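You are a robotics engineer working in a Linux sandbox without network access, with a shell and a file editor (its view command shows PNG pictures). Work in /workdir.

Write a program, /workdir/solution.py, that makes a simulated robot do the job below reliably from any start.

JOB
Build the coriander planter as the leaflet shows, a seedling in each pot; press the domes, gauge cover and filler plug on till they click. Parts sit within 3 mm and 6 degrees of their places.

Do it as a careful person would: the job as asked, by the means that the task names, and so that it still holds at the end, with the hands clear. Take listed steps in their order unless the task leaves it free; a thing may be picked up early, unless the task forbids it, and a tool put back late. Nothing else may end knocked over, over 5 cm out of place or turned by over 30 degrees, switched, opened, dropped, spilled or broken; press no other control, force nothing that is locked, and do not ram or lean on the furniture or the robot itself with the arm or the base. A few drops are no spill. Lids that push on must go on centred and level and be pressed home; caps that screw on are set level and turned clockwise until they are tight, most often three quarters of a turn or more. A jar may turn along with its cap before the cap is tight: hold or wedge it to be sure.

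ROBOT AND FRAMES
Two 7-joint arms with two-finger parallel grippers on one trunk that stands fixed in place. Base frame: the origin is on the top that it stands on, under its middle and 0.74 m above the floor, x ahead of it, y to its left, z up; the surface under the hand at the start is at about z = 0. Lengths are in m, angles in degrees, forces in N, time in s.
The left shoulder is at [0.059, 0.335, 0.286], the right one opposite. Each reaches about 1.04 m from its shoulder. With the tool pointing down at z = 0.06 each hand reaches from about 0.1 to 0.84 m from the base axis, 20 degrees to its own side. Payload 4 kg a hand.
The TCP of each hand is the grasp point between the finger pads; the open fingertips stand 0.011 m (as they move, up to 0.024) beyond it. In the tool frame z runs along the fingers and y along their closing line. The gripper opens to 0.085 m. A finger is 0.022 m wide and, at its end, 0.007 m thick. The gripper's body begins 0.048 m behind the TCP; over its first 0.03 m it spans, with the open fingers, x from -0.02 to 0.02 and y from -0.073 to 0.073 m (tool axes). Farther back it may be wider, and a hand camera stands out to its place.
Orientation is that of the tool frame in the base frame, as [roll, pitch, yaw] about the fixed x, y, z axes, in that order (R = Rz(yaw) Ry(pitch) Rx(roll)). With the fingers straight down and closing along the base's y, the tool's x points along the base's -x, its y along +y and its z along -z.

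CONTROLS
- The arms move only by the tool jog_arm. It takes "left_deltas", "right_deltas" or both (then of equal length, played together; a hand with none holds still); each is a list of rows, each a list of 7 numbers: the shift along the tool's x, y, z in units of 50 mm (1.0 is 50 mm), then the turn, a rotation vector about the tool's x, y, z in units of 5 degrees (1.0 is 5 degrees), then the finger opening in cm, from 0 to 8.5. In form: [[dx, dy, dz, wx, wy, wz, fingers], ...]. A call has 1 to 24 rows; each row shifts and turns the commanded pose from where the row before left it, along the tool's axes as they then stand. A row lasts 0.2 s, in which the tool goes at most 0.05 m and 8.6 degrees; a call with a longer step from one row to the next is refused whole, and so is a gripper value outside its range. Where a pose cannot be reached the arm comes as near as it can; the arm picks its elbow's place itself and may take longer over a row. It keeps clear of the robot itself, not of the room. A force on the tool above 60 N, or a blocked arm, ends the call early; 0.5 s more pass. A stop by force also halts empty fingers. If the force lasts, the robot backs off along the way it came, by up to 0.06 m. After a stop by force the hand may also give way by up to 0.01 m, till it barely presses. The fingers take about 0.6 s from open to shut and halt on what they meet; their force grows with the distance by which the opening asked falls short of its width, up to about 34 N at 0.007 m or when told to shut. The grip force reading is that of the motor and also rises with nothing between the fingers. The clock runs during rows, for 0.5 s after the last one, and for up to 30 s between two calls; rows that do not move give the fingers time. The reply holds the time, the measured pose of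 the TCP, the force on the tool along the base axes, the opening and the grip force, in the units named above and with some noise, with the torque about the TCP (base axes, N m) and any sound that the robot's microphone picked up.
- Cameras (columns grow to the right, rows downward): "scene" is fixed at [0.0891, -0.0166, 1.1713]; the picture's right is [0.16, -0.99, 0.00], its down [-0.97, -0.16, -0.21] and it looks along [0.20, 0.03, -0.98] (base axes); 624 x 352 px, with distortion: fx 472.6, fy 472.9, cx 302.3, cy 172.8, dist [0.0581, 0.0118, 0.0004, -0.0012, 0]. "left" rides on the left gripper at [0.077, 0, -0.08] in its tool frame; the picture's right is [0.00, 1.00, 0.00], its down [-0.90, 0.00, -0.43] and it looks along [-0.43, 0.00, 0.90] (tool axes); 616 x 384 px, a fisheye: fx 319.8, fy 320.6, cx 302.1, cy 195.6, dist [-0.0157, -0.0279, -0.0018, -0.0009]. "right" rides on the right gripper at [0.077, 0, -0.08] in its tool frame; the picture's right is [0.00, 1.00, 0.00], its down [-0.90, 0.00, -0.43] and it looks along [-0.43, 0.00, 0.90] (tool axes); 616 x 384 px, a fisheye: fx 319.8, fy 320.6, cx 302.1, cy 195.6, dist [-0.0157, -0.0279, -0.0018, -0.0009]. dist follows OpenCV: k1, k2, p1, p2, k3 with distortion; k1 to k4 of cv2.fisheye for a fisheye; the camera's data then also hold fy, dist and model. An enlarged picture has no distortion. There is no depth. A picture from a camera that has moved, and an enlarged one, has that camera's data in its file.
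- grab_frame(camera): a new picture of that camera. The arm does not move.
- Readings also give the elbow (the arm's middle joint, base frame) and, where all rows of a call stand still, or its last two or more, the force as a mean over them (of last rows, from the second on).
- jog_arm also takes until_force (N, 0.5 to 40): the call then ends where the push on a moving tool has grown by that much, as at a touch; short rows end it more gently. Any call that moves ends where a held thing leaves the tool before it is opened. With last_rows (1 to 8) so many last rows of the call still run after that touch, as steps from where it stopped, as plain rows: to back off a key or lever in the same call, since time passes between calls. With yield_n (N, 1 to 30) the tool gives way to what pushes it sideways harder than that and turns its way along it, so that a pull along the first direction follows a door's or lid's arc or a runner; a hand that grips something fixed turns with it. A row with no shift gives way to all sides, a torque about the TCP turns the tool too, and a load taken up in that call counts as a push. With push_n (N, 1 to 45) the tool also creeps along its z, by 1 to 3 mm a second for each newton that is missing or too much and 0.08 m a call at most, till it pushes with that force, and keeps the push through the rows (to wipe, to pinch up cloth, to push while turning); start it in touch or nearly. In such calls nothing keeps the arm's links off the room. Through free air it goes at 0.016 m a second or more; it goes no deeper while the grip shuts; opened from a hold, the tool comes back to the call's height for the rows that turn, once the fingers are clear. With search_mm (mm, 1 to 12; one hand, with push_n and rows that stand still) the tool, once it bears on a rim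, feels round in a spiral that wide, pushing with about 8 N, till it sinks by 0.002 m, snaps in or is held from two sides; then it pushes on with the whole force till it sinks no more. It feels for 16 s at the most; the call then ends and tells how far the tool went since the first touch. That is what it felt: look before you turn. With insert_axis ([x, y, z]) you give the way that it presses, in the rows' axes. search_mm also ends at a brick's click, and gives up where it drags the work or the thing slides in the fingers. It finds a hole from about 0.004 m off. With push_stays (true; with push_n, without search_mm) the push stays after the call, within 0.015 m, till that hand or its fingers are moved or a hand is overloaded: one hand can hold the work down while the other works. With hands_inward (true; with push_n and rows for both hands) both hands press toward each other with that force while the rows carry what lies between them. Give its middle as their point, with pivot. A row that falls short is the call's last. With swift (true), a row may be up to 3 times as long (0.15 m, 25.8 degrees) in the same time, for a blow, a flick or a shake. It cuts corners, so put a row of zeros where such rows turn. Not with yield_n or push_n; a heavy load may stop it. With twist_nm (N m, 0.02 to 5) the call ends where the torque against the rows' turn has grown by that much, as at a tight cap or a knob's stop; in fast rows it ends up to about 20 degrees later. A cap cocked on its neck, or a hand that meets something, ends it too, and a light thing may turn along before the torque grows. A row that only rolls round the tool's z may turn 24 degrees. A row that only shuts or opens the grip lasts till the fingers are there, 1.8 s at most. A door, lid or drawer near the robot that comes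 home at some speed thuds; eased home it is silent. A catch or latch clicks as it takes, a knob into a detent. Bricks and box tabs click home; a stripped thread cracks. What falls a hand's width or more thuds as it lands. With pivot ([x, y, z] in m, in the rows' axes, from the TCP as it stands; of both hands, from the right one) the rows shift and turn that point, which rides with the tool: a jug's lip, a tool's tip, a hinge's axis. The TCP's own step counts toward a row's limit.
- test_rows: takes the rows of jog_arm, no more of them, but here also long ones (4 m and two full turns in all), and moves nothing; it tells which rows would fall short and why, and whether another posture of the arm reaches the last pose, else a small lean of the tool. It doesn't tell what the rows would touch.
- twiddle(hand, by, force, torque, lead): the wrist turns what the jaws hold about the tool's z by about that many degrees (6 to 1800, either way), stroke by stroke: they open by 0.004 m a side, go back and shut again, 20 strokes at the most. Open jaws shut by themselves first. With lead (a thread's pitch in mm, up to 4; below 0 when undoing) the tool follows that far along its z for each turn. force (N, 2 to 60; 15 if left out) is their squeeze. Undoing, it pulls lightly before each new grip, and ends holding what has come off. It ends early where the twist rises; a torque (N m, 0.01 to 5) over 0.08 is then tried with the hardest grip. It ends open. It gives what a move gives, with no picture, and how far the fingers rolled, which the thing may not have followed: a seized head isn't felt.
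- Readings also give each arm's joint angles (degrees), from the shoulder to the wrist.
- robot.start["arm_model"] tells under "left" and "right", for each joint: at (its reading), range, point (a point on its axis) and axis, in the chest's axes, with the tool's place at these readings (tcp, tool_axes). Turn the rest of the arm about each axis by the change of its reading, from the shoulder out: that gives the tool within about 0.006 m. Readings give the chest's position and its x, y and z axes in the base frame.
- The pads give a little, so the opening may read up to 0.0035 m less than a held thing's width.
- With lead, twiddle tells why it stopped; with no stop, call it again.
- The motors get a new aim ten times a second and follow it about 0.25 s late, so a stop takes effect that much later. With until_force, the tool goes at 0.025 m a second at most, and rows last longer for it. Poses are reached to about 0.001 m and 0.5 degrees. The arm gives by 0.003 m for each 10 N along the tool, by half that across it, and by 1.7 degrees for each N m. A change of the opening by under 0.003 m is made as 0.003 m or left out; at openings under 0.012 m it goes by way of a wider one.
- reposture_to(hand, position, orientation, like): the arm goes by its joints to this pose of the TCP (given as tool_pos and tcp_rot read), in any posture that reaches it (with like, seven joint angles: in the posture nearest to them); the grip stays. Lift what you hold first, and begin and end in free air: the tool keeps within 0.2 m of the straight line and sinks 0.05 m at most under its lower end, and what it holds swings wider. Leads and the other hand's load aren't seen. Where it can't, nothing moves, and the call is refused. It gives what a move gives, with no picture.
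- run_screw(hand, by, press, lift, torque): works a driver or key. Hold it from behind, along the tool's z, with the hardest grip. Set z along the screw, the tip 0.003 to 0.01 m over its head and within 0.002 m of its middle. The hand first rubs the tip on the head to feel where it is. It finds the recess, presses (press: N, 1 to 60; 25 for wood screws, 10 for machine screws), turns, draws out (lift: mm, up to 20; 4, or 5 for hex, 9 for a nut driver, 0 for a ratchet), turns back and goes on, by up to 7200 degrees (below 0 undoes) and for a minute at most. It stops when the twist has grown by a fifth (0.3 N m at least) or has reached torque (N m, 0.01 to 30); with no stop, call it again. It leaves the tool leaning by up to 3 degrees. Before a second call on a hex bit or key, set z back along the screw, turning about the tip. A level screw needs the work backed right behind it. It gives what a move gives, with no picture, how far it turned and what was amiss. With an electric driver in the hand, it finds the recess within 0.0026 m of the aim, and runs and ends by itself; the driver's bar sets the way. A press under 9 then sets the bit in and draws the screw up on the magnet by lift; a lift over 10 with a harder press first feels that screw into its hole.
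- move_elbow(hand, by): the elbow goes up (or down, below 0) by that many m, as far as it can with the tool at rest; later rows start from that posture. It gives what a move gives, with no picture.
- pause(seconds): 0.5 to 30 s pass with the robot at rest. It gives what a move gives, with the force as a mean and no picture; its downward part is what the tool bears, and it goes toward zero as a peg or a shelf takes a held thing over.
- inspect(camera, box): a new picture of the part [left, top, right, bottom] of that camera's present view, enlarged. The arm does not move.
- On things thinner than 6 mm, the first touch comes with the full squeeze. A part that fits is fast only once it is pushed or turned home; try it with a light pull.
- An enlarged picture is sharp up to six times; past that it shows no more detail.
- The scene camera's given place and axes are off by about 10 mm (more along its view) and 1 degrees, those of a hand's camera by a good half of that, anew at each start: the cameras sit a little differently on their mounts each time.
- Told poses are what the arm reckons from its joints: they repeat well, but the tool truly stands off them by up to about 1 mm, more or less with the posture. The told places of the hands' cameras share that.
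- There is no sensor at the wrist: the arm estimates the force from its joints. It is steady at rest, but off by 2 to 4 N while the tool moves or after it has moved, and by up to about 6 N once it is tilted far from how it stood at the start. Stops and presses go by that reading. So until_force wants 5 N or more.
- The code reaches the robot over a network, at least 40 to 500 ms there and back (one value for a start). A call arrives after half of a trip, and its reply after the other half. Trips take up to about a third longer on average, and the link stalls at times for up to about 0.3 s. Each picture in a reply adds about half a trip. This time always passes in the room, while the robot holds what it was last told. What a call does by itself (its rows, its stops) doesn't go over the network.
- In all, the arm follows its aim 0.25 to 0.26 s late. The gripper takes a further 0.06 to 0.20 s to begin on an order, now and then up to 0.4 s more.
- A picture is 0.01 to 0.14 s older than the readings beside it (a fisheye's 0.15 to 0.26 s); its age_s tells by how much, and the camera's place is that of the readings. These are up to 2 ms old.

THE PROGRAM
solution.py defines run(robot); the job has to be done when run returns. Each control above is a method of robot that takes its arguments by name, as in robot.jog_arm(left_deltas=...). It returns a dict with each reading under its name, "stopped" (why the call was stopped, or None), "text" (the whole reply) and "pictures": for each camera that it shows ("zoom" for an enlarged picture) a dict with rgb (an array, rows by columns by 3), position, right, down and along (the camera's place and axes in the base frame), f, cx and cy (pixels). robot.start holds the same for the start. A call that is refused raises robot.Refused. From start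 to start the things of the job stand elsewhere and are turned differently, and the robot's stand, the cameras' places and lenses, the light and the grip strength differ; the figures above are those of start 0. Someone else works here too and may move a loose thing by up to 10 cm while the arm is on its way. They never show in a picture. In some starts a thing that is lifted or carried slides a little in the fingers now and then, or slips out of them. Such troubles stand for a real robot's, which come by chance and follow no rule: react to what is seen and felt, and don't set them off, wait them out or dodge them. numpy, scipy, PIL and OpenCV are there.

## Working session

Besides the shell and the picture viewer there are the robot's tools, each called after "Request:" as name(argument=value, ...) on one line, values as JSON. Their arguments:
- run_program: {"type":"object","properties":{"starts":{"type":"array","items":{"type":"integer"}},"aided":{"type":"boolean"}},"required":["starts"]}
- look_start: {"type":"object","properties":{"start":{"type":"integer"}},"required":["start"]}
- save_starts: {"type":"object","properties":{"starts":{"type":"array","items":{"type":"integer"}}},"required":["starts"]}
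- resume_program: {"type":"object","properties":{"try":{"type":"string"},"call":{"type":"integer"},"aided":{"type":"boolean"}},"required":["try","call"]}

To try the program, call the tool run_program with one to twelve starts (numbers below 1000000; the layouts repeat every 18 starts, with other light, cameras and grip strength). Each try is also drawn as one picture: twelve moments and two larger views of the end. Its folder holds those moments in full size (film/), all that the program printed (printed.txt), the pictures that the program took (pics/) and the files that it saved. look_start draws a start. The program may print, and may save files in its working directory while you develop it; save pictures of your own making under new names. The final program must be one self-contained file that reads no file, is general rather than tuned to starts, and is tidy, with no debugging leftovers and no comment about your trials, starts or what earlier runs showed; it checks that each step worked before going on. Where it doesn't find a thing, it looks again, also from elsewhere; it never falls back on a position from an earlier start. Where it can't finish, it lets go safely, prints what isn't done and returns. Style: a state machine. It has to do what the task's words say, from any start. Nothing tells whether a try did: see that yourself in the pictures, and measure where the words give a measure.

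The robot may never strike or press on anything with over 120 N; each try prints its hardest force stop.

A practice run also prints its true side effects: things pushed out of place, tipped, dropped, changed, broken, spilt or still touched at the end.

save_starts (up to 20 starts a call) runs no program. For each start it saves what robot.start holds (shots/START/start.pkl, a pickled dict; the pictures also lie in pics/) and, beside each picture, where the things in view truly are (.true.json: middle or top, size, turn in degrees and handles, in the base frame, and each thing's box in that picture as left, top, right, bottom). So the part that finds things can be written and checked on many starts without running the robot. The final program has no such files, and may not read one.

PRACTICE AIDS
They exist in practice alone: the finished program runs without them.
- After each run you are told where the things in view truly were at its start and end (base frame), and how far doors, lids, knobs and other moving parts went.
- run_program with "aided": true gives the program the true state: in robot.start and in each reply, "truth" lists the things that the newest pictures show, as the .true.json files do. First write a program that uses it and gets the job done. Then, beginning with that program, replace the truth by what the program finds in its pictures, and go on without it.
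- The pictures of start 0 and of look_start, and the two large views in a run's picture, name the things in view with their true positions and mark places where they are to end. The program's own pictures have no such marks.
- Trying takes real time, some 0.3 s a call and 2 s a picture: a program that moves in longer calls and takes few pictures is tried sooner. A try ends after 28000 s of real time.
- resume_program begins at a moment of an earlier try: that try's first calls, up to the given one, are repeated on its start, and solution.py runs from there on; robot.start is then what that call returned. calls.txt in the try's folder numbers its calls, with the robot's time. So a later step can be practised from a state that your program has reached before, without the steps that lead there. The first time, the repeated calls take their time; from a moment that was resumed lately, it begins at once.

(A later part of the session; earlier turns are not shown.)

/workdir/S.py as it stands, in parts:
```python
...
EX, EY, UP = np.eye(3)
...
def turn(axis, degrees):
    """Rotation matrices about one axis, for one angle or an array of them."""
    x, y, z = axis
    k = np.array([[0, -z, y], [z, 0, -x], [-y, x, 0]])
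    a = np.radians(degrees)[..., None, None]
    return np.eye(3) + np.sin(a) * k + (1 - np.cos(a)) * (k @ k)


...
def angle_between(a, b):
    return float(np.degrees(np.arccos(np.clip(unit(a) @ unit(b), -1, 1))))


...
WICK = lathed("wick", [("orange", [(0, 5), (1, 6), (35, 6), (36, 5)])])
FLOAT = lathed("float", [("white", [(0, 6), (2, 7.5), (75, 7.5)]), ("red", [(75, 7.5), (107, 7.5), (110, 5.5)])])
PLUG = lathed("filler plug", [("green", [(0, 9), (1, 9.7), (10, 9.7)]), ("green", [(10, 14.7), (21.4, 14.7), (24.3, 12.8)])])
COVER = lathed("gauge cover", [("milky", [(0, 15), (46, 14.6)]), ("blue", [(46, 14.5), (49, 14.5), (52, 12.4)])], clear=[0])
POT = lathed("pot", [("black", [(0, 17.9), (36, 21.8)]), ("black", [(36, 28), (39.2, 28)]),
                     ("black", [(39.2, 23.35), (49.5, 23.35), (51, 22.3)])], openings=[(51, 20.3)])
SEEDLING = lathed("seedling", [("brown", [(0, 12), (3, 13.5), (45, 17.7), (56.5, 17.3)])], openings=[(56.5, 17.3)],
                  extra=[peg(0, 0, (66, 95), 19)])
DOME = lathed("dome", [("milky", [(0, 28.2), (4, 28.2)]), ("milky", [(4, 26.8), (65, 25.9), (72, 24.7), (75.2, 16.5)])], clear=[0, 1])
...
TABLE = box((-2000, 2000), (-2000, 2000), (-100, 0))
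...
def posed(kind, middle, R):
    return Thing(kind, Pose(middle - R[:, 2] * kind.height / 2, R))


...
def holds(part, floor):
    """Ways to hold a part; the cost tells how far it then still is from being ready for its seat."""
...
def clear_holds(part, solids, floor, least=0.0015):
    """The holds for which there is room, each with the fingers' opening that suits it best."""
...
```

```bash
cd /workdir && cat src/d_kinds.py
```

```text
# ---------------------------------------------------------------- the things of the job

def circle(x, y, z, radius, count=72):
    """Points of a level circle, from mm."""
    return (np.array([x, y, z]) + radius * heading(np.arange(count) * 360 / count)) * MM


def corners(solid):
    return solid.pose.apply(np.stack(np.meshgrid(*[(-h, h) for h in solid.half]), -1).reshape(-1, 3))


@dataclass
class Piece:
    """A convex piece whose outline shows in pictures; or an opening, of which one side or both show."""
    points: np.ndarray
    colour: str = ""
    opening: bool = False
    side: int = 0


@dataclass(eq=False)
class Kind:
    """A shape in its own frame: the origin is the middle of its foot and z is its axis."""
    name: str
    pieces: list
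    solids: list
    opaque: list
    skin: np.ndarray = None

    def __post_init__(self):
        self.round = self.skin is not None
        self.height = max(piece.points[:, 2].max() for piece in self.pieces)
        self.balls = np.vstack([filled(solid) for solid in self.solids])

    def squeezed(self, ratio):
        """The shape as it looks in a grip that narrows it along its y."""
        pieces = [replace(piece, points=piece.points * (1, ratio, 1)) for piece in self.pieces]
        return replace(self, pieces=pieces, opaque=[replace(solid, radius=solid.radius * ratio) for solid in self.opaque])


def lathed(name, profiles, openings=(), clear=(), extra=()):
    """A round part, from the (height, radius) profile in mm of each of its coloured pieces."""
    pieces = [Piece(np.vstack([circle(0, 0, h, r) for h, r in profile]), colour) for colour, profile in profiles]
    pieces += [Piece(circle(0, 0, h, r), opening=True) for h, r in openings]
    solids = [peg(0, 0, (profile[0][0], profile[-1][0]), max(r for _, r in profile)) for _, profile in profiles]
    opaque = [peg(0, 0, (h0 + 0.3, h1 - 0.3), min(r0, r1) - 0.3) for i, (_, profile) in enumerate(profiles) if i not in clear
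              for (h0, r0), (h1, r1) in zip(profile, profile[1:])]
    skin = [circle(0, 0, h, r, 24) for _, profile in profiles for a, b in zip(profile, profile[1:])
            for h, r in np.linspace(a, b, int(b[0] - a[0]) // 6 + 2)]
    return Kind(name, pieces, solids + list(extra), opaque + [solid.grown(-0.004) for solid in extra], np.vstack(skin))


WICK = lathed("wick", [("orange", [(0, 5), (1, 6), (35, 6), (36, 5)])])
FLOAT = lathed("float", [("white", [(0, 6), (2, 7.5), (75, 7.5)]), ("red", [(75, 7.5), (107, 7.5), (110, 5.5)])])
PLUG = lathed("filler plug", [("green", [(0, 9), (1, 9.7), (10, 9.7)]), ("green", [(10, 14.7), (21.4, 14.7), (24.3, 12.8)])])
COVER = lathed("gauge cover", [("milky", [(0, 15), (46, 14.6)]), ("blue", [(46, 14.5), (49, 14.5), (52, 12.4)])], clear=[0])
POT = lathed("pot", [("black", [(0, 17.9), (36, 21.8)]), ("black", [(36, 28), (39.2, 28)]),
                     ("black", [(39.2, 23.35), (49.5, 23.35), (51, 22.3)])], openings=[(51, 20.3)])
SEEDLING = lathed("seedling", [("brown", [(0, 12), (3, 13.5), (45, 17.7), (56.5, 17.3)])], openings=[(56.5, 17.3)],
                  extra=[peg(0, 0, (66, 95), 19)])
DOME = lathed("dome", [("milky", [(0, 28.2), (4, 28.2)]), ("milky", [(4, 26.8), (65, 25.9), (72, 24.7), (75.2, 16.5)])], clear=[0, 1])

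# The angle of a lying part's axis from the vertical, and the height of its middle.
LYING = {WICK: (90, 6 * MM), FLOAT: (90, 7.5 * MM), PLUG: (90, 14.5 * MM), COVER: (90, 14.3 * MM),
         POT: (77, 23 * MM), SEEDLING: (84, 15.7 * MM), DOME: (90.5, 26 * MM)}
FLAT_TOPPED = (POT, DOME, COVER, PLUG)
GRIPPED = {POT: POT.squeezed(0.93), SEEDLING: SEEDLING.squeezed(0.95),
           DOME: replace(DOME, pieces=DOME.pieces + [Piece(circle(0, 0, 4, 24.6), opening=True)]).squeezed(0.95)}
STATIONS = (-126, -60, 6, 72)
GAUGE, FILLER = (136, 24), (136, -24)


def make_deck():
    plate, handle, collar = box((-170, 170), (-55, 55), (8, 12)), box((-40, 40), (40, 50), (12, 32)), peg(*GAUGE, (12, 22), 11.5)
    pieces = [Piece(corners(box((-170, 170), (-55, 55), (10.4, 12))), "white"), Piece(corners(handle.grown(-0.0006)), "white")]
    for x, y, r in [(u, 0, 22.65) for u in STATIONS] + [(*FILLER, 10.2)]:
        pieces += [Piece(circle(x, y, z, r), "white", True, side) for z, side in ((12, 1), (10.4, -1))]
    pieces.append(Piece(circle(*GAUGE, 21.8, 8.75), opening=True))
    return Kind("deck", pieces, [plate, handle, collar, box((-164, 164), (-49, 49), (0, 8))], [handle.grown(-0.001)])


def make_tank():
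    def rim(x, y, z):
        return np.vstack([circle(i * (x - 6), j * (y - 6), z, 6, 24) for i in (1, -1) for j in (1, -1)])

    walls = [box((-170, 170), (50 * s, 55 * s), (0, 70)) for s in (1, -1)] + [box((165 * s, 170 * s), (-55, 55), (0, 70)) for s in (1, -1)]
    pieces = [Piece(np.vstack([rim(169.3, 54.3, 0), rim(169.7, 54.7, 66.7)]), "teal")]
    pieces += [Piece(circle(u, 0, 17, r), "white", opening) for u in STATIONS for r, opening in ((7.4, True), (10, False))]
    solids = walls + [box((-165, 165), (-50, 50), (0, 6))] + [peg(u, 0, (6, 17), 10) for u in STATIONS]
    return Kind("tank", pieces, solids, [wall.grown(-0.0015).moved(Pose(-0.0035 * UP, np.eye(3))) for wall in walls])


DECK, TANK = make_deck(), make_tank()
SLAB = box((-170, 170), (-420, 420), (0, 12))
BOARD = Kind("board", [Piece(corners(SLAB), "grey")], [SLAB], [])
LEAN = Pose(np.zeros(3), turn(EY, 30))
LEAFLET = Kind("leaflet", [Piece(corners(box((0, 1), (-210, 210), (0, 300)).moved(LEAN)), "white")],
               [box((-5, 20), (-216, 216), (0, 312)).moved(LEAN), box((-5, 185), (-216, 216), (0, 3))], [])


@dataclass(eq=False)
class Thing:
    """A kind at a pose, how well the pictures bore it out, and whether it hangs part way in a seat."""
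    kind: Kind
    pose: Pose
    belief: float = 0.0
    perched: bool = False

    @property
    def middle(self):
        return self.pose.apply(UP * self.kind.height / 2)

    def solids(self):
        return [solid.moved(self.pose) for solid in self.kind.solids]

    def points(self):
        return self.pose.apply(np.vstack([piece.points[::3] for piece in self.kind.pieces]))


# ---------------------------------------------------------------- the leaflet

@dataclass(eq=False)
class Seat:
    """A part's place on its host, and heights above that place (mm).

    free: the part can move sideways; entry: the fit begins; jam: a part that stops higher is caught on something;
    aim: it is lowered to here, so that it lands if this is below zero and is dropped the rest of the way if not."""
    kind: Kind
    host: "Seat" = None
    place: tuple = (0, 0, 0)
    free: float = 0
    entry: float = 0
    jam: float = 4
    aim: float = -5
    clicks: bool = False
    part: Thing = None

    def pose(self, above=0):
        return self.host.part.pose @ Pose((np.array(self.place) + above * UP) * MM, np.eye(3))


def leaflet_seats():
    """The seats in the order of the leaflet's steps."""
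    tank = Seat(TANK)
    wicks = [Seat(WICK, tank, (u, 0, 6), 11, 11) for u in STATIONS]
    deck = Seat(DECK, tank, (0, 0, 62), 8, 8, 2.2)
    fittings = [Seat(FLOAT, deck, (*GAUGE, -56), 78, 78), Seat(PLUG, deck, (*FILLER, 2), 10, 10, 8.5, clicks=True),
                Seat(COVER, deck, (*GAUGE, 12), 42, 10, 6, clicks=True)]
    pots = [Seat(POT, deck, (u, 0, -24), 36, 36) for u in STATIONS]
    seedlings = [Seat(SEEDLING, pot, (0, 0, 4), 47, 47, 8, 3.5) for pot in pots]
    domes = [Seat(DOME, pot, (0, 0, 40), 59, 11.2, 3.7, clicks=True) for pot in pots]
    return [tank, *wicks, deck, *fittings, *pots, *seedlings, *domes]


# ---------------------------------------------------------------- the workplace

TABLE = box((-2000, 2000), (-2000, 2000), (-100, 0))
POST = [peg(0, 0, (0, 80), 46), box((-117, 68), (-32, 32), (70, 112)), rod((-0.015, 0, 0.11), (-0.165, 0.01, 0.72), 0.025)]
UNSEEN = [box((0, 2000), (-2000, 2000), (0, 130)), box((620, 2000), (-2000, 2000), (0, 280)),
          box((680, 2000), (-2000, 2000), (0, 2000)), box((-2000, 2000), (-2000, -585), (0, 2000))]

# These stand in the board's frame.
WALLS = [box((370, 2000), (-2000, 2000), (0, 2000)), box((-2000, 2000), (-2000, -600), (0, 2000))]
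HOLDERS = [peg(x, -325, (12, 24), 10.5) for x in (-125, -44, 38, 119)] + [peg(-90, -385, (12, 32), 12.5)]
TABLE_TOP = (-0.4, -0.59), (0.36, 0.58)


class Scene:
    """What is known to be on the table."""

    def __init__(self):
        self.board = self.leaflet = None
        self.seats, self.loose, self.mirages = leaflet_seats(), [], []

    def fitted(self):
        return [seat.part for seat in self.seats if seat.part]

    def carrier(self):
        """The part of the planter that takes the next ones: the tank, and later the deck."""
        return [part for part in self.fitted() if not part.kind.round][-1]

    def wanted(self, kind):
        return sum(seat.kind is kind and seat.part is None for seat in self.seats)

    def move_planter(self, by):
        for part in self.fitted():
            part.pose = by @ part.pose

    def table_top(self):
        return [self.board.pose.apply((*corner, 0))[:2] for corner in TABLE_TOP]

    def is_over_planter(self, point):
        return (np.abs(self.carrier().pose.local(point)[:2]) < (0.17, 0.055)).all()

    def on_board(self, solids):
        return [solid.moved(self.board.pose) for solid in solids]

    def walls(self):
        return self.on_board(WALLS) if self.board else UNSEEN

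    def floor(self):
        return [TABLE] + self.on_board([SLAB]) if self.board else []

    def standing(self, without=(), holders=True):
        """The solids of all that stands on the table."""
        if self.board is None:
            return POST + self.walls()
        things = [thing for thing in [self.leaflet] + self.fitted() + self.loose if thing not in without]
        return POST + self.walls() + self.on_board(HOLDERS * holders) + [solid for thing in things for solid in thing.solids()]

    def solids(self, without=()):
        return self.floor() + self.standing(without)

    def ground(self, points, inset=0.0):
        """The height of what a part would rest on at each of the points, with the edges of all steps set in by so much."""
        z = np.zeros(points.shape[:-1])
        for thing in [self.board] + self.fitted() + self.loose:
            if not thing.kind.round:
                local = thing.pose.local(points)
                inside = (np.abs(local[..., :2]) < thing.kind.pieces[0].points.max(0)[:2] - inset).all(-1)
                z[inside] = thing.pose.p[2] + (0.006 if thing.kind is TANK else 0.012)
        return z
```

```bash
cd /workdir && cat src/h_job.py
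```

```text
# ---------------------------------------------------------------- the job

State = Enum("State", "SURVEY CHOOSE SEARCH APPROACH REACH GRASP RESET CARRY INSERT PRESS VERIFY RECOVER DONE")

HOVER = 0.07
HOPELESS = 16
MOST_SETBACKS, MOST_TRIES, MOST_SWEEPS = 40, 16, 3
SURVEY_SPOTS = ((0.12, 0.40), (-0.11, 0.42), (-0.16, 0.14), (0.10, 0.14))


class Job:
    """The state machine: each state is a method that returns the next state."""

    def __init__(self, robot):
        self.scene = Scene()
        self.arms = [Arm(robot, hand, self.scene) for hand in HANDS]
        self.arms[0].other, self.arms[1].other = self.arms[::-1]
        self.arm, self.seat, self.part, self.views = self.arms[0], None, None, []
        self.taken, self.last_seen, self.sweep = None, {}, []
        self.setbacks, self.sweeps, self.misses, self.tries = 0, 0, 0, dict.fromkeys(self.scene.seats, 0)

    def run(self):
        state = State.SURVEY
        while state is not State.DONE:
            try:
                state = getattr(self, state.name.lower())()
            except Setback as setback:
                self.setbacks += 1
                print(f"{state.name.lower()}: {setback}")
                state = State.RECOVER if self.setbacks < MOST_SETBACKS else State.DONE
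        self.finish()

    def use(self, arm):
        self.arm = arm.other
        arm.other.park()
        self.arm = arm

    # Getting to know the table.

    def survey(self):
        views = []
        for arm in self.arms:
            self.use(arm)
            views += self.calibrate(arm)
            for x, y in SURVEY_SPOTS:
                views.append(arm.look_at(self.scene.board.pose.apply((x, y * arm.side, 0)), 0.44, (0, 12, 24)))
        take_stock(self.scene, views, *self.scene.table_top())
        self.seat = self.next_seat()
        return State.CHOOSE

    def calibrate(self, arm):
        """Finds board, leaflet, tank and deck, and from several views of them how the hand's camera sits; returns the views."""
        scene, aside = self.scene, 0.03 * self.setbacks * heading(130 * self.setbacks)
        views = [arm.look_at(np.array([0.36, y * arm.side, 0]) + aside, 0.44, (0, 12)) for y in (0.2, -0.03)]
        for x, z, yaw in ((0.38, 0.2, 100), (0.36, 0.28, 180), (0.38, 0.22, 260)):
            arm.go_to_any([(0, [Pose(np.array([x, -0.04, z]) + aside, tool_down(yaw - 40 * arm.side))], None)], OPEN)
            views.append(arm.snap())
        tank, deck = calibrate(arm, views, [find_fixture(kind, views, np.array([0.36, 0]), 0.25, 0.012)[0] for kind in (TANK, DECK)])
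        if scene.board is None:
            board = find_board(views, [tank, deck])
            scene.board, scene.leaflet, scene.seats[0].part, scene.loose = board, find_leaflet(views, board), tank, [deck]
        return views

    def look(self, point, distance, sides, without):
        """Looks at a point from one side or two."""
        self.views = []
        for leans in ((15, 30), (0, 15, 30))[-sides:]:
            self.views.append(self.arm.look_at(point, distance, leans, without, self.views))

    def look_round(self, point, sides=2):
        """Takes stock of what lies round a point."""
        point = point * (1, 1, 0) + UP * (self.scene.ground(point[None])[0] + 0.01)
        aimed_at = [part for part in self.scene.loose if np.linalg.norm((part.middle - point)[:2]) < 0.015]
        self.look(point, 0.3, sides, aimed_at)
        low, high = self.scene.table_top()
        take_stock(self.scene, self.views, np.maximum(point[:2] - 0.14, low), np.minimum(point[:2] + 0.14, high), aimed_at)

    def find_planter(self):
        """Looks for the planter afresh; True if it has moved."""
        scene, carrier = self.scene, self.scene.carrier()
        self.look(carrier.middle, 0.34, 2, scene.fitted())
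        found = find_again(carrier, self.views, scene.standing([carrier, scene.seats[0].part]), 0.7)
        moved = apart(found.pose, carrier.pose)[0] > 0.002
        scene.move_planter(found.pose @ carrier.pose.inverse())
        return moved

    def search(self):
        """Looks over the table spot by spot, beginning where such a part was last seen."""
        if not self.sweep:
            self.sweeps += 1
            if self.sweeps > MOST_SWEEPS:
                return State.DONE
            low, high = self.scene.table_top()
            spots = grid(low + 0.04 * (self.sweeps + 1), high - 0.03, 0.18, lambda spots: 0).reshape(-1, 3)
            hint = self.last_seen.get(self.seat.kind, self.scene.board.middle)
            self.sweep = [hint] + sorted(spots, key=lambda spot: np.linalg.norm(spot - hint) + 0.6 * (spot[1] * hint[1] < 0))
        spot = self.sweep.pop(0)
        self.use(self.arms[int(spot[1] < 0)])
        self.look_round(spot, min(self.sweeps, 2))
        return State.CHOOSE

    # Picking a part.

    def choose(self):
        """Picks the part for the next seat; but first one that has strayed onto the planter, or else one that is in its way."""
        scene, seat = self.scene, self.next_seat()
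        if seat is None:
            return State.DONE
        if seat is not self.seat:
            self.seat, self.sweep, self.sweeps = seat, [], 0
        parts = [part for part in scene.loose if part.kind is seat.kind]
        if not parts:
            return State.SEARCH
        self.tries[seat] += 1
        if self.tries[seat] > MOST_TRIES:
            return State.DONE
        strays = [part for part in scene.loose if near([bounds(scene.carrier())], part.middle, 0.03) and scene.is_over_planter(part.middle)]
        neighbours = [other for other in scene.loose if other not in parts and any(near(other.solids(), part.middle, 0.09) for part in parts)]
        neighbours = [other for other in neighbours if other.kind.round]
        best = self.easiest(strays) or self.easiest(parts, HOPELESS) or self.easiest(neighbours, HOPELESS) or self.easiest(parts)
        if best is None:
            self.use(self.arms[int(parts[0].middle[1] < 0)])
            self.look_round(parts[0].middle)
            raise Setback(f"no {seat.kind.name} can be taken")
        arm, self.part = best
        self.use(arm)
        return State.APPROACH

    def next_seat(self):
        return next((seat for seat in self.scene.seats if seat.part is None), None)

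    def options(self, part):
        """Each arm's ways to take the part, as (cost, stops, hold)."""
        clear = clear_holds(part, self.scene.standing([part]) + self.arm.guard + self.arm.other.guard, self.scene.floor())
        handover = {arm: REGRASP * (not self.serves(arm)) for arm in self.arms}
        stops = [[backed_off(hold.tool, HOVER), hold.tool, lifted(hold.tool, part)] for hold in clear]
        return {arm: [(hold.cost + cost * hold.is_from_above(part), way, hold) for hold, way in zip(clear, stops)]
                for arm, cost in handover.items()}

    def serves(self, arm):
        """Whether the arm reaches the present seat."""
        kind = self.seat.kind
        height = GRIPS[kind][1] + 20 if kind.round else 35
        return arm.reaches_down(self.seat.pose(height).p)[0]

    def easiest(self, parts, limit=np.inf):
        """The arm and the part that go best together, at a cost under the limit; or None."""
        choices = []
        for part in parts:
            for arm, options in self.options(part).items():
                if options:
                    costs = arm.costs(options, OPEN, self.scene.solids() + arm.other.guard)
                    across = max(0, -arm.side * part.middle[1]) * 5
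                    choices.append((costs.min() + across + 0.3 * (arm is not self.arm) + 10 * max(0, SURE - part.belief), arm, part))
        choices = [choice for choice in choices if choice[0] < limit]
        return min(choices, key=lambda choice: choice[0])[1:] if choices else None

    def approach(self):
        """Looks at the part from nearby, as it may have been moved."""
        kind, expected = self.part.kind, self.part.middle
        self.last_seen[kind], self.misses = expected, 0
        if kind is DECK:
            self.find_planter()
            self.look(expected, 0.38, 2, [self.part])
            self.part.pose = find_again(self.part, self.views, self.scene.standing([self.part])).pose
            return State.REACH
        self.look_round(expected)
        found = [part for part in self.scene.loose if part.kind is kind and np.linalg.norm(part.middle - expected) < 0.025]
        if not found:
            return State.CHOOSE
        self.part = found[0]
        return State.REACH

    def reach(self):
        """Brings the open hand over the part."""
        arm, part = self.arm, self.part
        options = self.options(part)[arm]
        best = arm.first_reachable(options, OPEN)
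        if best is None:
            arm.shunned += [stops[0] for _, stops, _ in options] * 3
            raise Setback(f"the {arm.hand} arm finds no way to the {part.kind.name}")
        route, stops, arm.hold = best
        arm.shunned.append(stops[0])
        arm.travel(route, OPEN)
        return State.GRASP

    def grasp(self):
        arm, part, scene = self.arm, self.part, self.scene
        hold = self.aim(arm.hold)
        if hold is None:
            self.count_miss(f"there is no room to take the {part.kind.name}")
            return State.REACH
        arm.opening = hold.opening
        arm.line(backed_off(hold.tool, HOVER - 0.015))
        if not arm.would_reach(hold.tool):
            raise Setback(f"the {part.kind.name} is out of reach this way")
        if not arm.feel(hold.tool, 0.005, 9) or apart(arm.pose, hold.tool)[0] > 0.003:
            raise Setback(f"the hand met something on its way to the {part.kind.name}")
        arm.fingers(0)
        if not -0.003 - 0.08 * hold.width < arm.gap - hold.width < 0.0022:
            scene.mirages.append(part)
            raise Setback(f"the fingers missed the {part.kind.name}")
        scene.loose.remove(part)
        arm.shunned.pop()
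        self.taken = part.kind
        arm.take(part, hold)
        arm.line(lifted(arm.pose, part), 0.012)
        ready = part.kind is self.seat.kind and hold.is_from_above(part) and self.serves(arm)
        return State.CARRY if ready else State.RESET

    def aim(self, planned):
        """The hold nearest to the planned one after a last look at the part; None if the part calls for another."""
        arm, part, scene = self.arm, self.part, self.scene
        view, solids = arm.snap(part.points()), scene.solids([part])
        self.views.append(view)
        fit = identify(part, self.views, scene.ground, solids)
        fit, = refine([Guess(fit, Pose(fit.middle, np.eye(3)), (1.5, 1.5, 0.7, 0, 0, 0))], [view], (3, 2, 1.2), solids)
        share, amount = support(fit, [view], solids)
        if fit.belief < LIKELY - 0.1 or (share < 0.2 and amount > 0.3):
            scene.mirages.append(part)
            self.look_round(part.middle)
            raise Setback(f"the {part.kind.name} is not where it was seen")
        turned, part.pose = angle_between(fit.pose.axis, part.pose.axis) > 30, fit.pose
        alike = [(cost + apart(hold.tool, planned.tool)[1] / 2, stops, hold) for cost, stops, hold in self.options(part)[arm]
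                 if apart(hold.tool, planned.tool)[1] < 25 and not turned]
        for _, stops, hold in sorted(alike, key=lambda option: option[0]):
            if arm.can_go_on(arm.q, [arm.pose] + stops, arm.obstacles()):
                return hold
        return None

    def count_miss(self, trouble):
        self.misses += 1
        if self.misses > 2:
            raise Setback(trouble)

    # Bringing it somewhere.

    def placings(self, goals, hover):
        """Options for putting the held part at any of the (cost, pose) goals with room to let go."""
        if not goals:
            return []
        arm = self.arm
        tools = [goal @ arm.load.pose.inverse() for _, goal in goals]
        rooms = hand_room(tools, arm.hold.width, arm.hold.width + 0.008, self.scene.standing() + arm.guard + arm.other.guard, self.scene.floor())
        return [(cost + max(0, 0.012 - room) * 120, [tool.shifted(hover * UP), tool, backed_off(tool, HOVER)], goal)
                for (cost, goal), tool, room in zip(goals, tools, rooms) if room > 0.0005]

    def reset(self):
        """Stands the part on a free spot, or lays it there, so that it can be taken again in a better way."""
        arm, scene, kind = self.arm, self.scene, self.arm.load.kind
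        if kind is DECK:
            goals = [(0, self.part.pose)]
        else:
            goals = [goal for way in set_down_bearings(arm.load, arm.hold.width) for goal in self.free_places(*way)]
        _, goal = arm.go_to_any(self.placings(goals, 0.05))
        arm.measure_load(arm.snap(arm.held().points()))
        arm.feel(arm.tool_for(goal.shifted(0.008 * UP)), 0.005, 7)
        arm.feel(arm.tool_for(goal.shifted(-0.004 * UP)), MM, 5)
        if arm.held().pose.p[2] > goal.p[2] + 0.009:
            arm.shunned.append(arm.tool_for(goal.shifted(0.05 * UP)))
            self.lift_clear()
            self.look_round(goal.p)
            raise Setback(f"the spot for the {kind.name} is not free")
        scene.loose.append(Thing(kind, goal, 1.0))
        self.taken = None
        arm.let_go(HOVER)
        return State.CHOOSE

    def free_places(self, extra, R, height):
        """Poses in which to set the held part down with that bearing, each with a cost."""
        arm, scene, kind = self.arm, self.scene, self.arm.load.kind
        takers = [one for one in (arm, arm.other) if self.serves(one) or kind is not self.seat.kind] or self.arms
        spots = free_spots(scene, 0.01 + (GRIPS[kind][2] * MM if abs(R[2, 2]) > 0.8 else kind.height) / 2, arm, takers)
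        goals = [(cost + extra, posed(kind, spot + height * UP, turn(UP, yaw) @ R).pose) for spot, cost in spots for yaw in range(0, 360, 20)]
        if goals and is_lying(Thing(kind, goals[0][1])):
            tools, width = [tool for _, goal in goals for tool in uprighting_tools(Thing(kind, goal))], GRIPS[kind][2] * MM
            options = [(0, [backed_off(tool, HOVER), tool], None) for tool in tools]
            later = np.min([one.costs(options, OPEN, scene.solids()) + (one is not arm) for one in self.arms], 0)
            later[hand_room(tools, width, width + 0.016, scene.standing(), []) < 0.008] = np.inf
            goals = [(cost + min(more, 2 * REGRASP), goal) for (cost, goal), more in zip(goals, later.reshape(-1, 2).min(1))]
        return goals

    def carry(self):
        """Brings the part over its seat."""
        arm, seat, scene = self.arm, self.seat, self.scene
        goals = []
        for yaw in range(0, 360, 15) if seat.kind.round else [0]:
            goal = seat.pose(max(seat.aim, 0)) @ Pose(np.zeros(3), turn(UP, yaw))
            eye = (goal.shifted(seat.entry * MM * UP) @ arm.load.pose.inverse() @ arm.mount).p
            ring = seat.pose(seat.entry + 2).apply(circle(0, 0, 0, 20, 12))
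            goals.append((2 * hidden(scene.standing(), ring, eye).mean(), goal))
        arm.go_to_any(self.placings(goals, (seat.free + 30) * MM))
        if seat.kind.round and self.locate_seat(arm.snap()) < 0.2:
            if self.find_planter():
                return State.CARRY
            arm.go_to_any(self.placings(goals, (seat.free + 30) * MM))
        arm.measure_load(arm.snap(arm.held().points()))
        if not arm.feel(arm.tool_for(seat.pose(seat.free + 12)), 0.005, 8):
            self.lift_clear()
            self.look_round(seat.pose().p)
            raise Setback(f"something is in the way of the {seat.kind.name}")
        self.misses = 0
        return State.INSERT

    def locate_seat(self, view):
        """Corrects the planter's pose, and that of the pot that takes the part, from a view; returns the belief in it."""
        scene, host = self.scene, self.seat.host.part
        carrier, held = scene.carrier(), self.arm.held().solids()
        solids = scene.standing([carrier, scene.seats[0].part]) + held
        fit, = refine([Guess(carrier, carrier.pose, (3, 3, 0.3, 0.1, 0.1, 0.7))], [view], (5, 3, 1.5, 1), solids)
        belief = support(fit, [view], solids)[0]
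        if belief > 0.2:
            scene.move_planter(fit.pose @ carrier.pose.inverse())
        if host.kind.round:
            solids = scene.standing([host]) + held
            host.pose = refine([Guess(host, host.pose, (1, 1, 0.5, 0.3, 0.3, 0))], [view], (2, 1.2, 0.8), solids)[0].pose
        return belief

    def height(self):
        """How far the held part is above its seat, in mm."""
        return self.seat.pose().local(self.arm.held().pose.p)[2] / MM

    def insert(self):
        """Lines the part up by sight and lowers it by feel."""
        arm, seat = self.arm, self.seat
        arm.clicked = False
        if abs(self.height() - seat.entry - 10) > 3:
            arm.feel(arm.tool_for(seat.pose(seat.entry + 10)), 0.005, 7)
        view = arm.snap()
        self.locate_seat(view)
        arm.measure_load(view, self.scene.standing(), SLIDES + SHOVES * bool(self.misses))
        if angle_between(arm.load.pose.axis, -UP) > 9:
            raise Setback(f"the {seat.kind.name} sits askew in the fingers")
        arm.feel(arm.tool_for(seat.pose(seat.entry + 3)), 0.003, 7)
        untouched = arm.feel(arm.tool_for(seat.pose(seat.aim)), 0.0015 if seat.entry < 20 else 0.003, 6)
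        if self.height() > seat.jam:
            arm.push(12, 5, search_mm=4)
        if self.height() < (-3.5 if untouched else -7):
            return self.try_again("does not land")
        if self.height() > seat.jam:
            return self.try_again("does not go in")
        return State.PRESS if seat.clicks else self.release()

    def press(self):
        for force in (28, 40):
            self.arm.push(force, 12)
            if self.arm.clicked:
                return self.release()
        return self.try_again("does not click")

    def try_again(self, trouble):
        self.count_miss(f"the {self.seat.kind.name} {trouble}")
        self.arm.line(self.arm.pose.shifted(UP * max(self.seat.entry + 10 - self.height(), 4) * MM), 0.005)
        return State.INSERT

    def release(self):
        self.seat.part = Thing(self.seat.kind, self.seat.pose())
        self.arm.let_go(HOVER)
        return State.VERIFY

    # Checking, and putting things right.

    def is_home(self, seat, views):
        part = seat.part
        solids = self.scene.standing([part] + [seat.host.part] * (part.kind is DECK))
        fit, = refine([Guess(part, part.pose, (2, 2, 2, 2, 2, 0 if part.kind.round else 1))], views, (4, 2, 1.2), solids)
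        seen = support(fit, views, solids)[0] > 0.3 or (part.kind is SEEDLING and any(is_planted(seat.host.part, view) for view in views))
        off = np.abs(seat.pose().local(fit.pose.p)) / MM
        return seen and (off < (3.5, 3.5, 3)).all() and angle_between(fit.pose.axis, UP) < 6

    def verify(self):
        seat, scene = self.seat, self.scene
        if not (self.is_home(seat, [self.arm.snap()]) or self.arm.clicked):
            self.look(seat.part.middle, 0.24, 2, [seat.part])
            if not self.is_home(seat, self.views):
                seat.part = None
                raise Setback(f"the {seat.kind.name} is not home")
        self.taken = None
        if not scene.wanted(seat.kind):
            scene.loose = [other for other in scene.loose if other.kind is not seat.kind]
        return State.CHOOSE

    def lift_clear(self):
        arm = self.arm
        arm.jog(between(arm.pose, arm.pose.shifted(UP * np.clip(0.27 - arm.pose.p[2], 0.001, 0.09)), 0.015, 5))

    def recover(self):
        """Frees the hand, and looks for a part that has got away."""
        arm, scene = self.arm, self.scene
        if arm.load:
            self.lift_clear()
            return State.RESET
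        if arm.pose.p[2] < 0.25:
            arm.fingers(min(OPEN, arm.gap + 0.012))
            arm.jog(between(arm.pose, backed_off(arm.pose, 0.05), 0.015, 5))
        if self.seat is None and not scene.seats[1].part:
            return State.SURVEY
        if self.taken and self.seat.part is None:
            kind, self.taken, self.sweep = self.taken, None, []
            self.look_for_lost(kind, arm.pose.p)
        return State.VERIFY if self.taken else State.CHOOSE

    def look_for_lost(self, kind, point):
        """Looks for a part that has left the fingers about here: in its seat, and lying about."""
        scene, seat = self.scene, self.seat
        self.last_seen[kind] = point
        at_seat = kind is seat.kind and np.linalg.norm((point - seat.pose().p)[:2]) < 0.08
        if kind is DECK:
            scene.loose.append(Thing(DECK, seat.pose() if at_seat else self.part.pose, 1.0))
            return
        if at_seat:
            self.look(seat.pose(kind.height / MM / 2).p, 0.24, 2, [])
            perched = find_perched(seat, self.views, scene)
            if perched:
                scene.loose.append(perched)
                return
        self.look_round(point)

    def finish(self):
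        """Sets down what is still held, lifts both hands clear and tells what is not done."""
        for arm in self.arms:
            with suppress(Setback):
                if arm.load:
                    arm.feel(arm.pose.shifted(-UP * arm.pose.p[2]), 0.005, 6)
                    arm.let_go(HOVER)
            with suppress(Setback):
                arm.park()
        left = [seat.kind.name for seat in self.scene.seats if seat.part is None]
        print("Not fitted: " + ", ".join(left) if left else "The planter is built.")


def run(robot):
    Job(robot).run()
```

```bash
cd /workdir && cat plan_test.py x_debug.py build.py; cat sv.py ld.py
```

```text
"""Planning-only test: kinematic robot, perfect vision, scene from a pickle."""
import sys, time, pickle, glob, numpy as np, S, fake
from S import *
KINDS={k.name:k for k in list(LYING)+[DECK]}
def leaflet(d): return Thing(LEAFLET,Pose(*d['leaflet']) if 'leaflet' in d else Pose(*d['board'])@Pose(np.array([0.195,0.005,0]),np.eye(3)))
class FV:
    def __init__(s,arm): s.blockers=[]; s.camera=arm.camera()
    def frames(s,*a): return True
def loose(j,d):
    L=[Thing(KINDS[n],Pose(p,R),0.9) for n,p,R,b in d['loose']]
    return [t for t in L if t.kind in (WICK,DECK) or not overlap(t,[bounds(j.scene.seats[0].part)]+j.scene.leaflet.solids())]
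def test(layout, verbose=False):
    f=f'scenes/{layout}.pkl' if layout.isdigit() else sorted(glob.glob(f'runs/{layout}/scene*.pkl'))[0]
    d=pickle.load(open(f,'rb')); robot=fake.Fake(int(layout) if layout.isdigit() else pickle.load(open(f'runs/{layout}/start.pkl','rb'))); j=Job(robot); log=[]
    S.take_stock=lambda *a:None; Arm.snap=lambda a,*x:FV(a)
    S.fit_resting=lambda t,*a:Thing(t.kind,t.pose,0.9); S.find_again=lambda t,*a:t; S.calibrate=lambda a,v,f:f
    S.refine=lambda gs,*a,**k:[replace(g.thing) for g in gs]; S.support=lambda *a:(0.9,1)
    fixt={BOARD:Thing(BOARD,Pose(*d['board'])),TANK:Thing(TANK,Pose(*d['fitted'][0])),DECK:[Thing(DECK,Pose(p,R)) for n,p,R,b in d['loose'] if n=='deck'][0]}
    S.find_fixture=lambda kind,*a: [fixt[kind]]; S.find_board=lambda *a: fixt[BOARD]; S.find_leaflet=lambda *a: leaflet(d)
    survey=j.survey
    def sv():
        r=survey(); j.scene.loose=loose(j,d); return r
    j.survey=sv
    jog=robot.jog_arm
    def jog2(**kw):
        r=jog(**kw)
        for a in j.arms:
            if robot.gap[a.hand]<0.009:
                P=a.chain.pose(robot.q[a.hand]); w=a.hold.width if a.load else min([j.arm.hold],key=lambda h:apart(h.tool,P)[0]*500+apart(h.tool,P)[1]).width
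                r[a.hand+'_finger_gap']=w
        r['heard']='click'
        if kw.get('until_force')==6 and j.seat.aim<0 and j.arm.load:
            a=j.arm; P=a.tool_for(j.seat.pose()); robot.q[a.hand]=a.chain.settle(robot.q[a.hand],P.p,P.R)[0]; g=r[a.hand+'_finger_gap']; r=robot.reply(); r[a.hand+'_finger_gap']=g; r['stopped']='touch'
        return r
    robot.jog_arm=jog2
    rep=robot.reposture_to
    def rep2(**kw):
        r=rep(**kw)
        for a in j.arms:
            if a.load: r[a.hand+'_finger_gap']=a.hold.width
        return r
    robot.reposture_to=rep2
    g=j.grasp
    def g2():
        r=g()
        if j.arm.load: log.append(f"{j.part.kind.name[:2]}{j.arm.hand[0].upper()}{'' if r is State.CARRY else '~'}{j.arm.hold.cost:.1f}")
        return r
    j.grasp=g2
    def search():
        print('  missing', j.seat.kind.name); j.seat.part=Thing(j.seat.kind,j.seat.pose()); return State.CHOOSE
    j.search=search
    S.MOST_SETBACKS=8
    t=time.time(); j.run()
    print(f'layout {layout}: robot {robot.t:.0f}s calls {robot.n} rep {robot.nrep} cpu {time.time()-t:.0f}s setbacks {j.setbacks} |',' '.join(log), flush=True)
    return j
if __name__=='__main__':
    for l in sys.argv[1:]: test(l)

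# ---- debugging hooks
import time, pickle, traceback, sys as _sys
_LOG = open('log.txt', 'w')
_T0 = time.process_time(); _N = [0]; _J = []
def log(*a):
    j = _J[0] if _J else None
    print(f"[{max(x.reply['time_s'] for x in j.arms) if j else 0:6.1f} c{_N[0]} cpu{time.process_time()-_T0:.0f}]", *a, file=_LOG, flush=True)
def mm(v): return np.round(np.asarray(v)*1000, 1).tolist()
def desc(t): return f"{t.kind.name}@{np.round(t.middle*1000).astype(int).tolist()} ax{np.round(t.pose.axis,2).tolist()} b{t.belief:.2f}"
class _Robot:
    def __init__(s, r): s.r = r; s.start = r.start; s.Refused = r.Refused; s.pics = []
    def __getattr__(s, name):
        def call(**kw):
            _N[0] += 1
            try: rep = getattr(s.r, name)(**kw)
            except s.Refused as e:
                _N[0] -= 1; log('REFUSED', name, str(e)[:500], {k: np.round(v, 3).tolist() for k, v in kw.items() if k in ('like', 'position', 'orientation')}, [a.q.tolist() for a in _J[0].arms]); raise
            opts = {k: v for k, v in kw.items() if not k.endswith('deltas') and k not in ('like','position','orientation','box','camera')}
            h = 'left' if 'left_deltas' in kw else 'right' if 'right_deltas' in kw else kw.get('hand')
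            if name == 'inspect': s.pics.append(_N[0])
            extra = [l for l in rep['text'].split('\n') if not l.startswith(('head pan', 'hardest press', 'stops so far', 'left_', 'right_', 'time_s', 'chest', 'Picture', 'pictures', 'left joints', 'right joints'))] if name != 'inspect' else ''
            extra = [l.replace('the force on the tool changed by as much as was asked', 'touch').split('; the commanded pose')[0] for l in extra]
            if h and h+'_tool_pos' in rep and (opts or rep['stopped'] or extra or np.linalg.norm(rep[h+'_contact_force']) > 7 or _STATE[0] in ('INSERT', 'PRESS')):
                log('   ', name, opts, mm(rep[h+'_tool_pos']), 'F', rep[h+'_contact_force'], 'gap', rep[h+'_finger_gap'], ' | '.join(extra)[:400])
            elif name == 'test_rows' and 'fall short' in rep['text']: log('   ', rep['text'][:300])
            return rep
        return call
def overlay(view, things, name, solids=()):
    im = np.clip((view.image[:, :, ::-1]-10)*max(1, 110/view.image.mean()), 0, 255).astype(np.uint8).copy()
    for k, t in enumerate(things):
        P = t.pose.apply(outline(t.kind, t.pose.local(view.camera.p), 100 if t.kind.round else 300)[0])
        for u, v in view.project(P[~hidden(view.blockers+list(solids), P, view.camera.p)]):
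            if abs(u) < 3000 and abs(v) < 3000: cv2.circle(im, (int(u*8), int(v*8)), 7, [(0,0,255),(255,0,255),(0,255,255)][k%3], -1, cv2.LINE_AA, 3)
    cv2.imwrite(f'o{_N[0]:03d}_{name}.jpg', im, [cv2.IMWRITE_JPEG_QUALITY, 88])
def _wrap(cls, name, after=None, before=None):
    f = getattr(cls, name)
    def g(self, *a, **k):
        if before: before(self, *a)
        try: r = f(self, *a, **k)
        except Setback as e:
            if name in [s.name.lower() for s in State] and not hasattr(e, 'told'): log('SETBACK', name, e); e.told = 1
            raise
        if after: after(self, r, *a)
        return r
    setattr(cls, name, g)
_STATE = ['']
for _s in State:
    if hasattr(Job, _s.name.lower()): _wrap(Job, _s.name.lower(), before=lambda j, n=_s.name: _STATE.__setitem__(0, n) or log(n, j.arm.hand, (desc(j.part) if n in ('APPROACH','REACH') else '')))
def _scene(j): return dict(leaflet=(j.scene.leaflet.pose.p, j.scene.leaflet.pose.R), board=(j.scene.board.pose.p, j.scene.board.pose.R), fitted=[(s.part.pose.p, s.part.pose.R) if s.part else None for s in j.scene.seats],
    loose=[(t.kind.name, t.pose.p, t.pose.R, t.belief) for t in j.scene.loose], cor={a.hand: a.correction for a in j.arms}, q={a.hand: a.q for a in j.arms})
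def _dump(j): pickle.dump(_scene(j), open(f'scene{_N[0]:03d}.pkl', 'wb'))
_wrap(Job, 'survey', lambda j, r: (_dump(j), log('\n  '.join(desc(t) for t in [j.scene.board, j.scene.leaflet, j.scene.seats[0].part]+sorted(j.scene.loose, key=lambda t: t.kind.name)), [(mm(a.correction[:3]), np.degrees(a.correction[3:]).round(2).tolist()) for a in j.arms])))
_wrap(Job, 'look_round', lambda j, r, *a: overlay(j.views[0], [t for t in j.scene.loose if j.views[0].frames(t.middle)], 'look'))
_wrap(Job, 'grasp', lambda j, r: j.arm.load and log('    held', desc(j.part), 'gap', mm(j.arm.gap), 'w', mm(j.arm.hold.width), 'open', mm(j.arm.hold.opening), f'cost {j.arm.hold.cost:.1f} tilt {angle_between(j.arm.pose.axis,-UP):.0f} slant {angle_between(j.arm.load.pose.axis,-UP):.0f}', 'foot', mm(j.arm.load.pose.p), 'ax', j.arm.load.pose.axis.round(3)))
_SUP = []
_support = support
def support(t, views, solids=(), contrast=0):
    r = _support(t, views, solids, contrast); _SUP.append((t, r)); del _SUP[:-70]; return r
def _inhand(a, r, v, *x):
    j = _J[0]; n = 1 if a.load.belief > SURE and _SUP[-1][1][0] == a.load.belief else len(x[1] if len(x)>1 else SLIDES)
    log('    in hand foot', mm(a.load.pose.p), 'ax', a.load.pose.axis.round(3), f'b{a.load.belief:.2f}', ' '.join(f'{s[1][0]*100:.0f}' for s in _SUP[-n:][:5]) if n > 1 else '')
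    overlay(v, [a.held()]+([j.seat.host.part] if j.seat and j.seat.host.part else []), 'hand')
_wrap(Arm, 'measure_load', _inhand)
_wrap(Job, 'aim', lambda j, r, *a: log('    aim', desc(j.part), f'all {_SUP[-1][0].belief:.2f} close {_SUP[-1][1][0]:.2f}/{_SUP[-1][1][1]:.1f}', '' if r else 'REPLAN'))
_wrap(Job, 'locate_seat', lambda j, r, *a: log('    seat', mm(j.seat.pose().p), f'yaw {heading_of(j.scene.carrier().pose.R[:,0]):.2f} b{r:.2f}'))
_wrap(Arm, 'let_go', before=lambda a, *x: log('    let go', mm(a.held().pose.p), 'rel seat', mm(_J[0].seat.pose().local(a.held().pose.p)), 'clicked' if a.clicked else ''))
def _home(j, r, seat, views):
    t, b = _SUP[-1]; log('    check', t.kind.name, mm(seat.pose().local(t.pose.p)), f'tilt {angle_between(t.pose.axis,UP):.1f} b{b[0]:.2f}/{b[1]:.1f}', 'ok' if r else 'BAD')
    overlay(views[0], [t], 'check')
_wrap(Job, 'is_home', _home)
_wrap(Job, 'try_again', before=lambda j, t: log('AGAIN', t, f'{j.height():.1f}'))
_follow = Arm.follow
def _fol(a, poses):
    if poses: q = a.chain.follow(a.q, poses)[0][-1]
    try: _follow(a, poses)
    finally:
        if poses:
            e0, e1 = a.chain.forward(q)[3][3], a.chain.forward(a.q)[3][3]
            room = clearance(a.scene.walls(), a.link_balls(a.q), 0.3)
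            if np.linalg.norm(e0-e1) > 0.02 or room < 0.012: log('    elbow off', mm(e1-e0), 'room', mm(room), a.q.tolist())
Arm.follow = _fol
_META = []
def _snap(a, v, *x):
    _META.append(dict(call=_N[0], hand=a.hand, pose=(a.pose.p, a.pose.R), gap=a.gap, q={b.hand: b.q for b in (a, a.other)}, cor=a.correction.copy(), state=_STATE[0],
        load=a.load and (a.load.kind.name, a.load.pose.p, a.load.pose.R), scene=a.scene.board and _scene(_J[0]), seat=_J[0].seat and a.scene.seats.index(_J[0].seat)))
    pickle.dump(_META, open('views.pkl', 'wb'))
_wrap(Arm, 'snap', _snap)
MOST_SETBACKS, MOST_SWEEPS = 20, 2
_wrap(Arm, 'fingers', lambda a, r, o: o == 0 and log('    shut', mm(a.gap), a.reply[a.hand+'_gripper_force']))
def run(robot):
    pickle.dump(dict(robot.start), open('start.pkl', 'wb'))
    j = Job(_Robot(robot)); _J.append(j)
    try: j.run()
    except Exception: log(traceback.format_exc()); print(traceback.format_exc()[-600:])
    log('END setbacks', j.setbacks)
import sys, glob
parts = sorted(glob.glob('/workdir/src/[a-z]_*.py'))
def source(extra=None): return ''.join(open(f).read() for f in parts + ([extra] if extra else []))
if __name__ == '__main__':
    open('/workdir/solution.py', 'w').write(source(sys.argv[1] if len(sys.argv) > 1 else None))
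    open('/workdir/S.py', 'w').write(source())
"""Offline survey of a run."""
from ld import *
import S
def survey_of(run):
    job,arms,views=load_run(run,upto=18)
    d=pickle.load(open(sorted(glob.glob(f'runs/{run}/scene*.pkl'))[0],'rb')); sc=job.scene
    for h in HANDS: arms[h].correction=d['cor'][h]
    sc.board=Thing(BOARD,Pose(*d['board'])); sc.leaflet=find_leaflet(views[:5],sc.board); sc.seats[0].part=Thing(TANK,Pose(*d['fitted'][0]))
    sc.loose=[Thing(DECK,Pose(p,R),b) for n,p,R,b in d['loose'] if n=='deck']
    return job,sc,views
def desc(t): return f"{t.kind.name}@{np.round(t.middle*1000).astype(int).tolist()} ax{np.round(t.pose.axis,2).tolist()} b{t.belief:.2f}"
"""Loads the zoom pictures of a run as views."""
import json, glob, pickle, os, time, cv2, numpy as np
from S import *
import fake
from mont import mont
def load_run(run, hands=None, upto=None):
    n = int(run.split('start')[1]); robot = fake.Fake(n % 18)
    job = Job(robot); arms = {a.hand: a for a in job.arms}
    meta = pickle.load(open(f'runs/{run}/views.pkl','rb')) if os.path.exists(f'runs/{run}/views.pkl') else None
    views = []
    for i, f in enumerate(sorted(glob.glob(f'runs/{run}/pics/*zoom.json'))[:upto]):
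        d = json.load(open(f)); d['rgb'] = cv2.imread(f[:-4]+'png')[:, :, ::-1]
        if meta:
            if i >= len(meta): break
            m = meta[i]
            for h in HANDS: arms[h].q = m['q'][h]; arms[h].pose = arms[h].chain.pose(m['q'][h])
            a = arms[m['hand']]; a.pose = Pose(*m['pose']); gap = m['gap']
            extra = [s.grown(0.008) for s in a.links()[:3] + a.other.body()]
        else:
            a = arms[hands(i)]; a.pose = camera_pose(d) @ a.mount.inverse(); gap = 0.085; extra = []; m = {}
        v = View(d, a, [s.moved(a.pose).grown(0.002) for s in finger_solids(gap)] + extra); v.rgb = d['rgb']; v.meta = m; v.file = f
        views.append(v)
    return job, arms, views
from ov import draw
```

```bash
cd /workdir && export OMP_NUM_THREADS=1 && python3 build.py x_debug.py && cat > t52.py <<'E'
import numpy as np, S
from S import *
floor=[TABLE]
for kind in (PLUG,COVER,POT,DOME,WICK,FLOAT,SEEDLING):
    t=posed(kind, np.array([0.4,-0.2,kind.height/2]), turn(EY,180))
    hs=clear_holds(t,[],floor)
    cs=sorted({(round(h.cost,1), round(angle_between(h.tool.axis,-UP))) for h in hs})
    print(kind.name,len(holds(t,floor)),len(hs),cs[:6])
E
timeout 300 python3 t52.py; cat t51.py | head -40
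```

```text
filler plug 0 0 []
gauge cover 72 72 [(np.float64(8.0), 0), (np.float64(8.0), 45)]
pot 72 72 [(np.float64(8.0), 0), (np.float64(8.0), 45)]
dome 72 72 [(np.float64(8.0), 0), (np.float64(8.0), 45)]
wick 72 72 [(np.float64(8.0), 0), (np.float64(8.0), 45)]
float 72 72 [(np.float64(8.0), 0), (np.float64(8.0), 45)]
seedling 72 72 [(np.float64(8.0), 0), (np.float64(8.0), 45)]
import sys, S, numpy as np, plan_test
from S import *
from sv import desc
class Stop(Exception): pass
orig=Arm.go_to_any
def gta(a,options,opening=None):
    try: return orig(a,options,opening)
    except Setback as e:
        if 'no clear way' not in str(e): raise
        print(a.hand,'at',a.pose.p.round(3),'q',a.q.round(0),'margin',a.chain.margin(a.q),'tilt',angle_between(a.pose.axis,-UP),'load',a.load and desc(a.load),'n',len(options), 'other', a.other.pose.p.round(3))
        if options:
            c=a.costs(options,opening,a.obstacles()); print('finite',np.isfinite(c).sum(),'room now',a.room(a.q,a.tool_balls(opening),a.obstacles()))
            for tries in (60,): print(tries,a.first_reachable(options,opening,tries) is not None)
            for lift in (0.16,0.25,0.36):
                leave=swing(a.pose,raised(a.pose,lift)); out,sm=a.chain.follow(a.q,leave); print(lift,sm,a.chain.margin(out).round(0),(a.room(out,a.tool_balls(opening),a.obstacles())*1000).round(0))
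        raise Stop
Arm.go_to_any=gta
for r in sys.argv[1:]:
    try: plan_test.test(r)
    except Stop: pass
```

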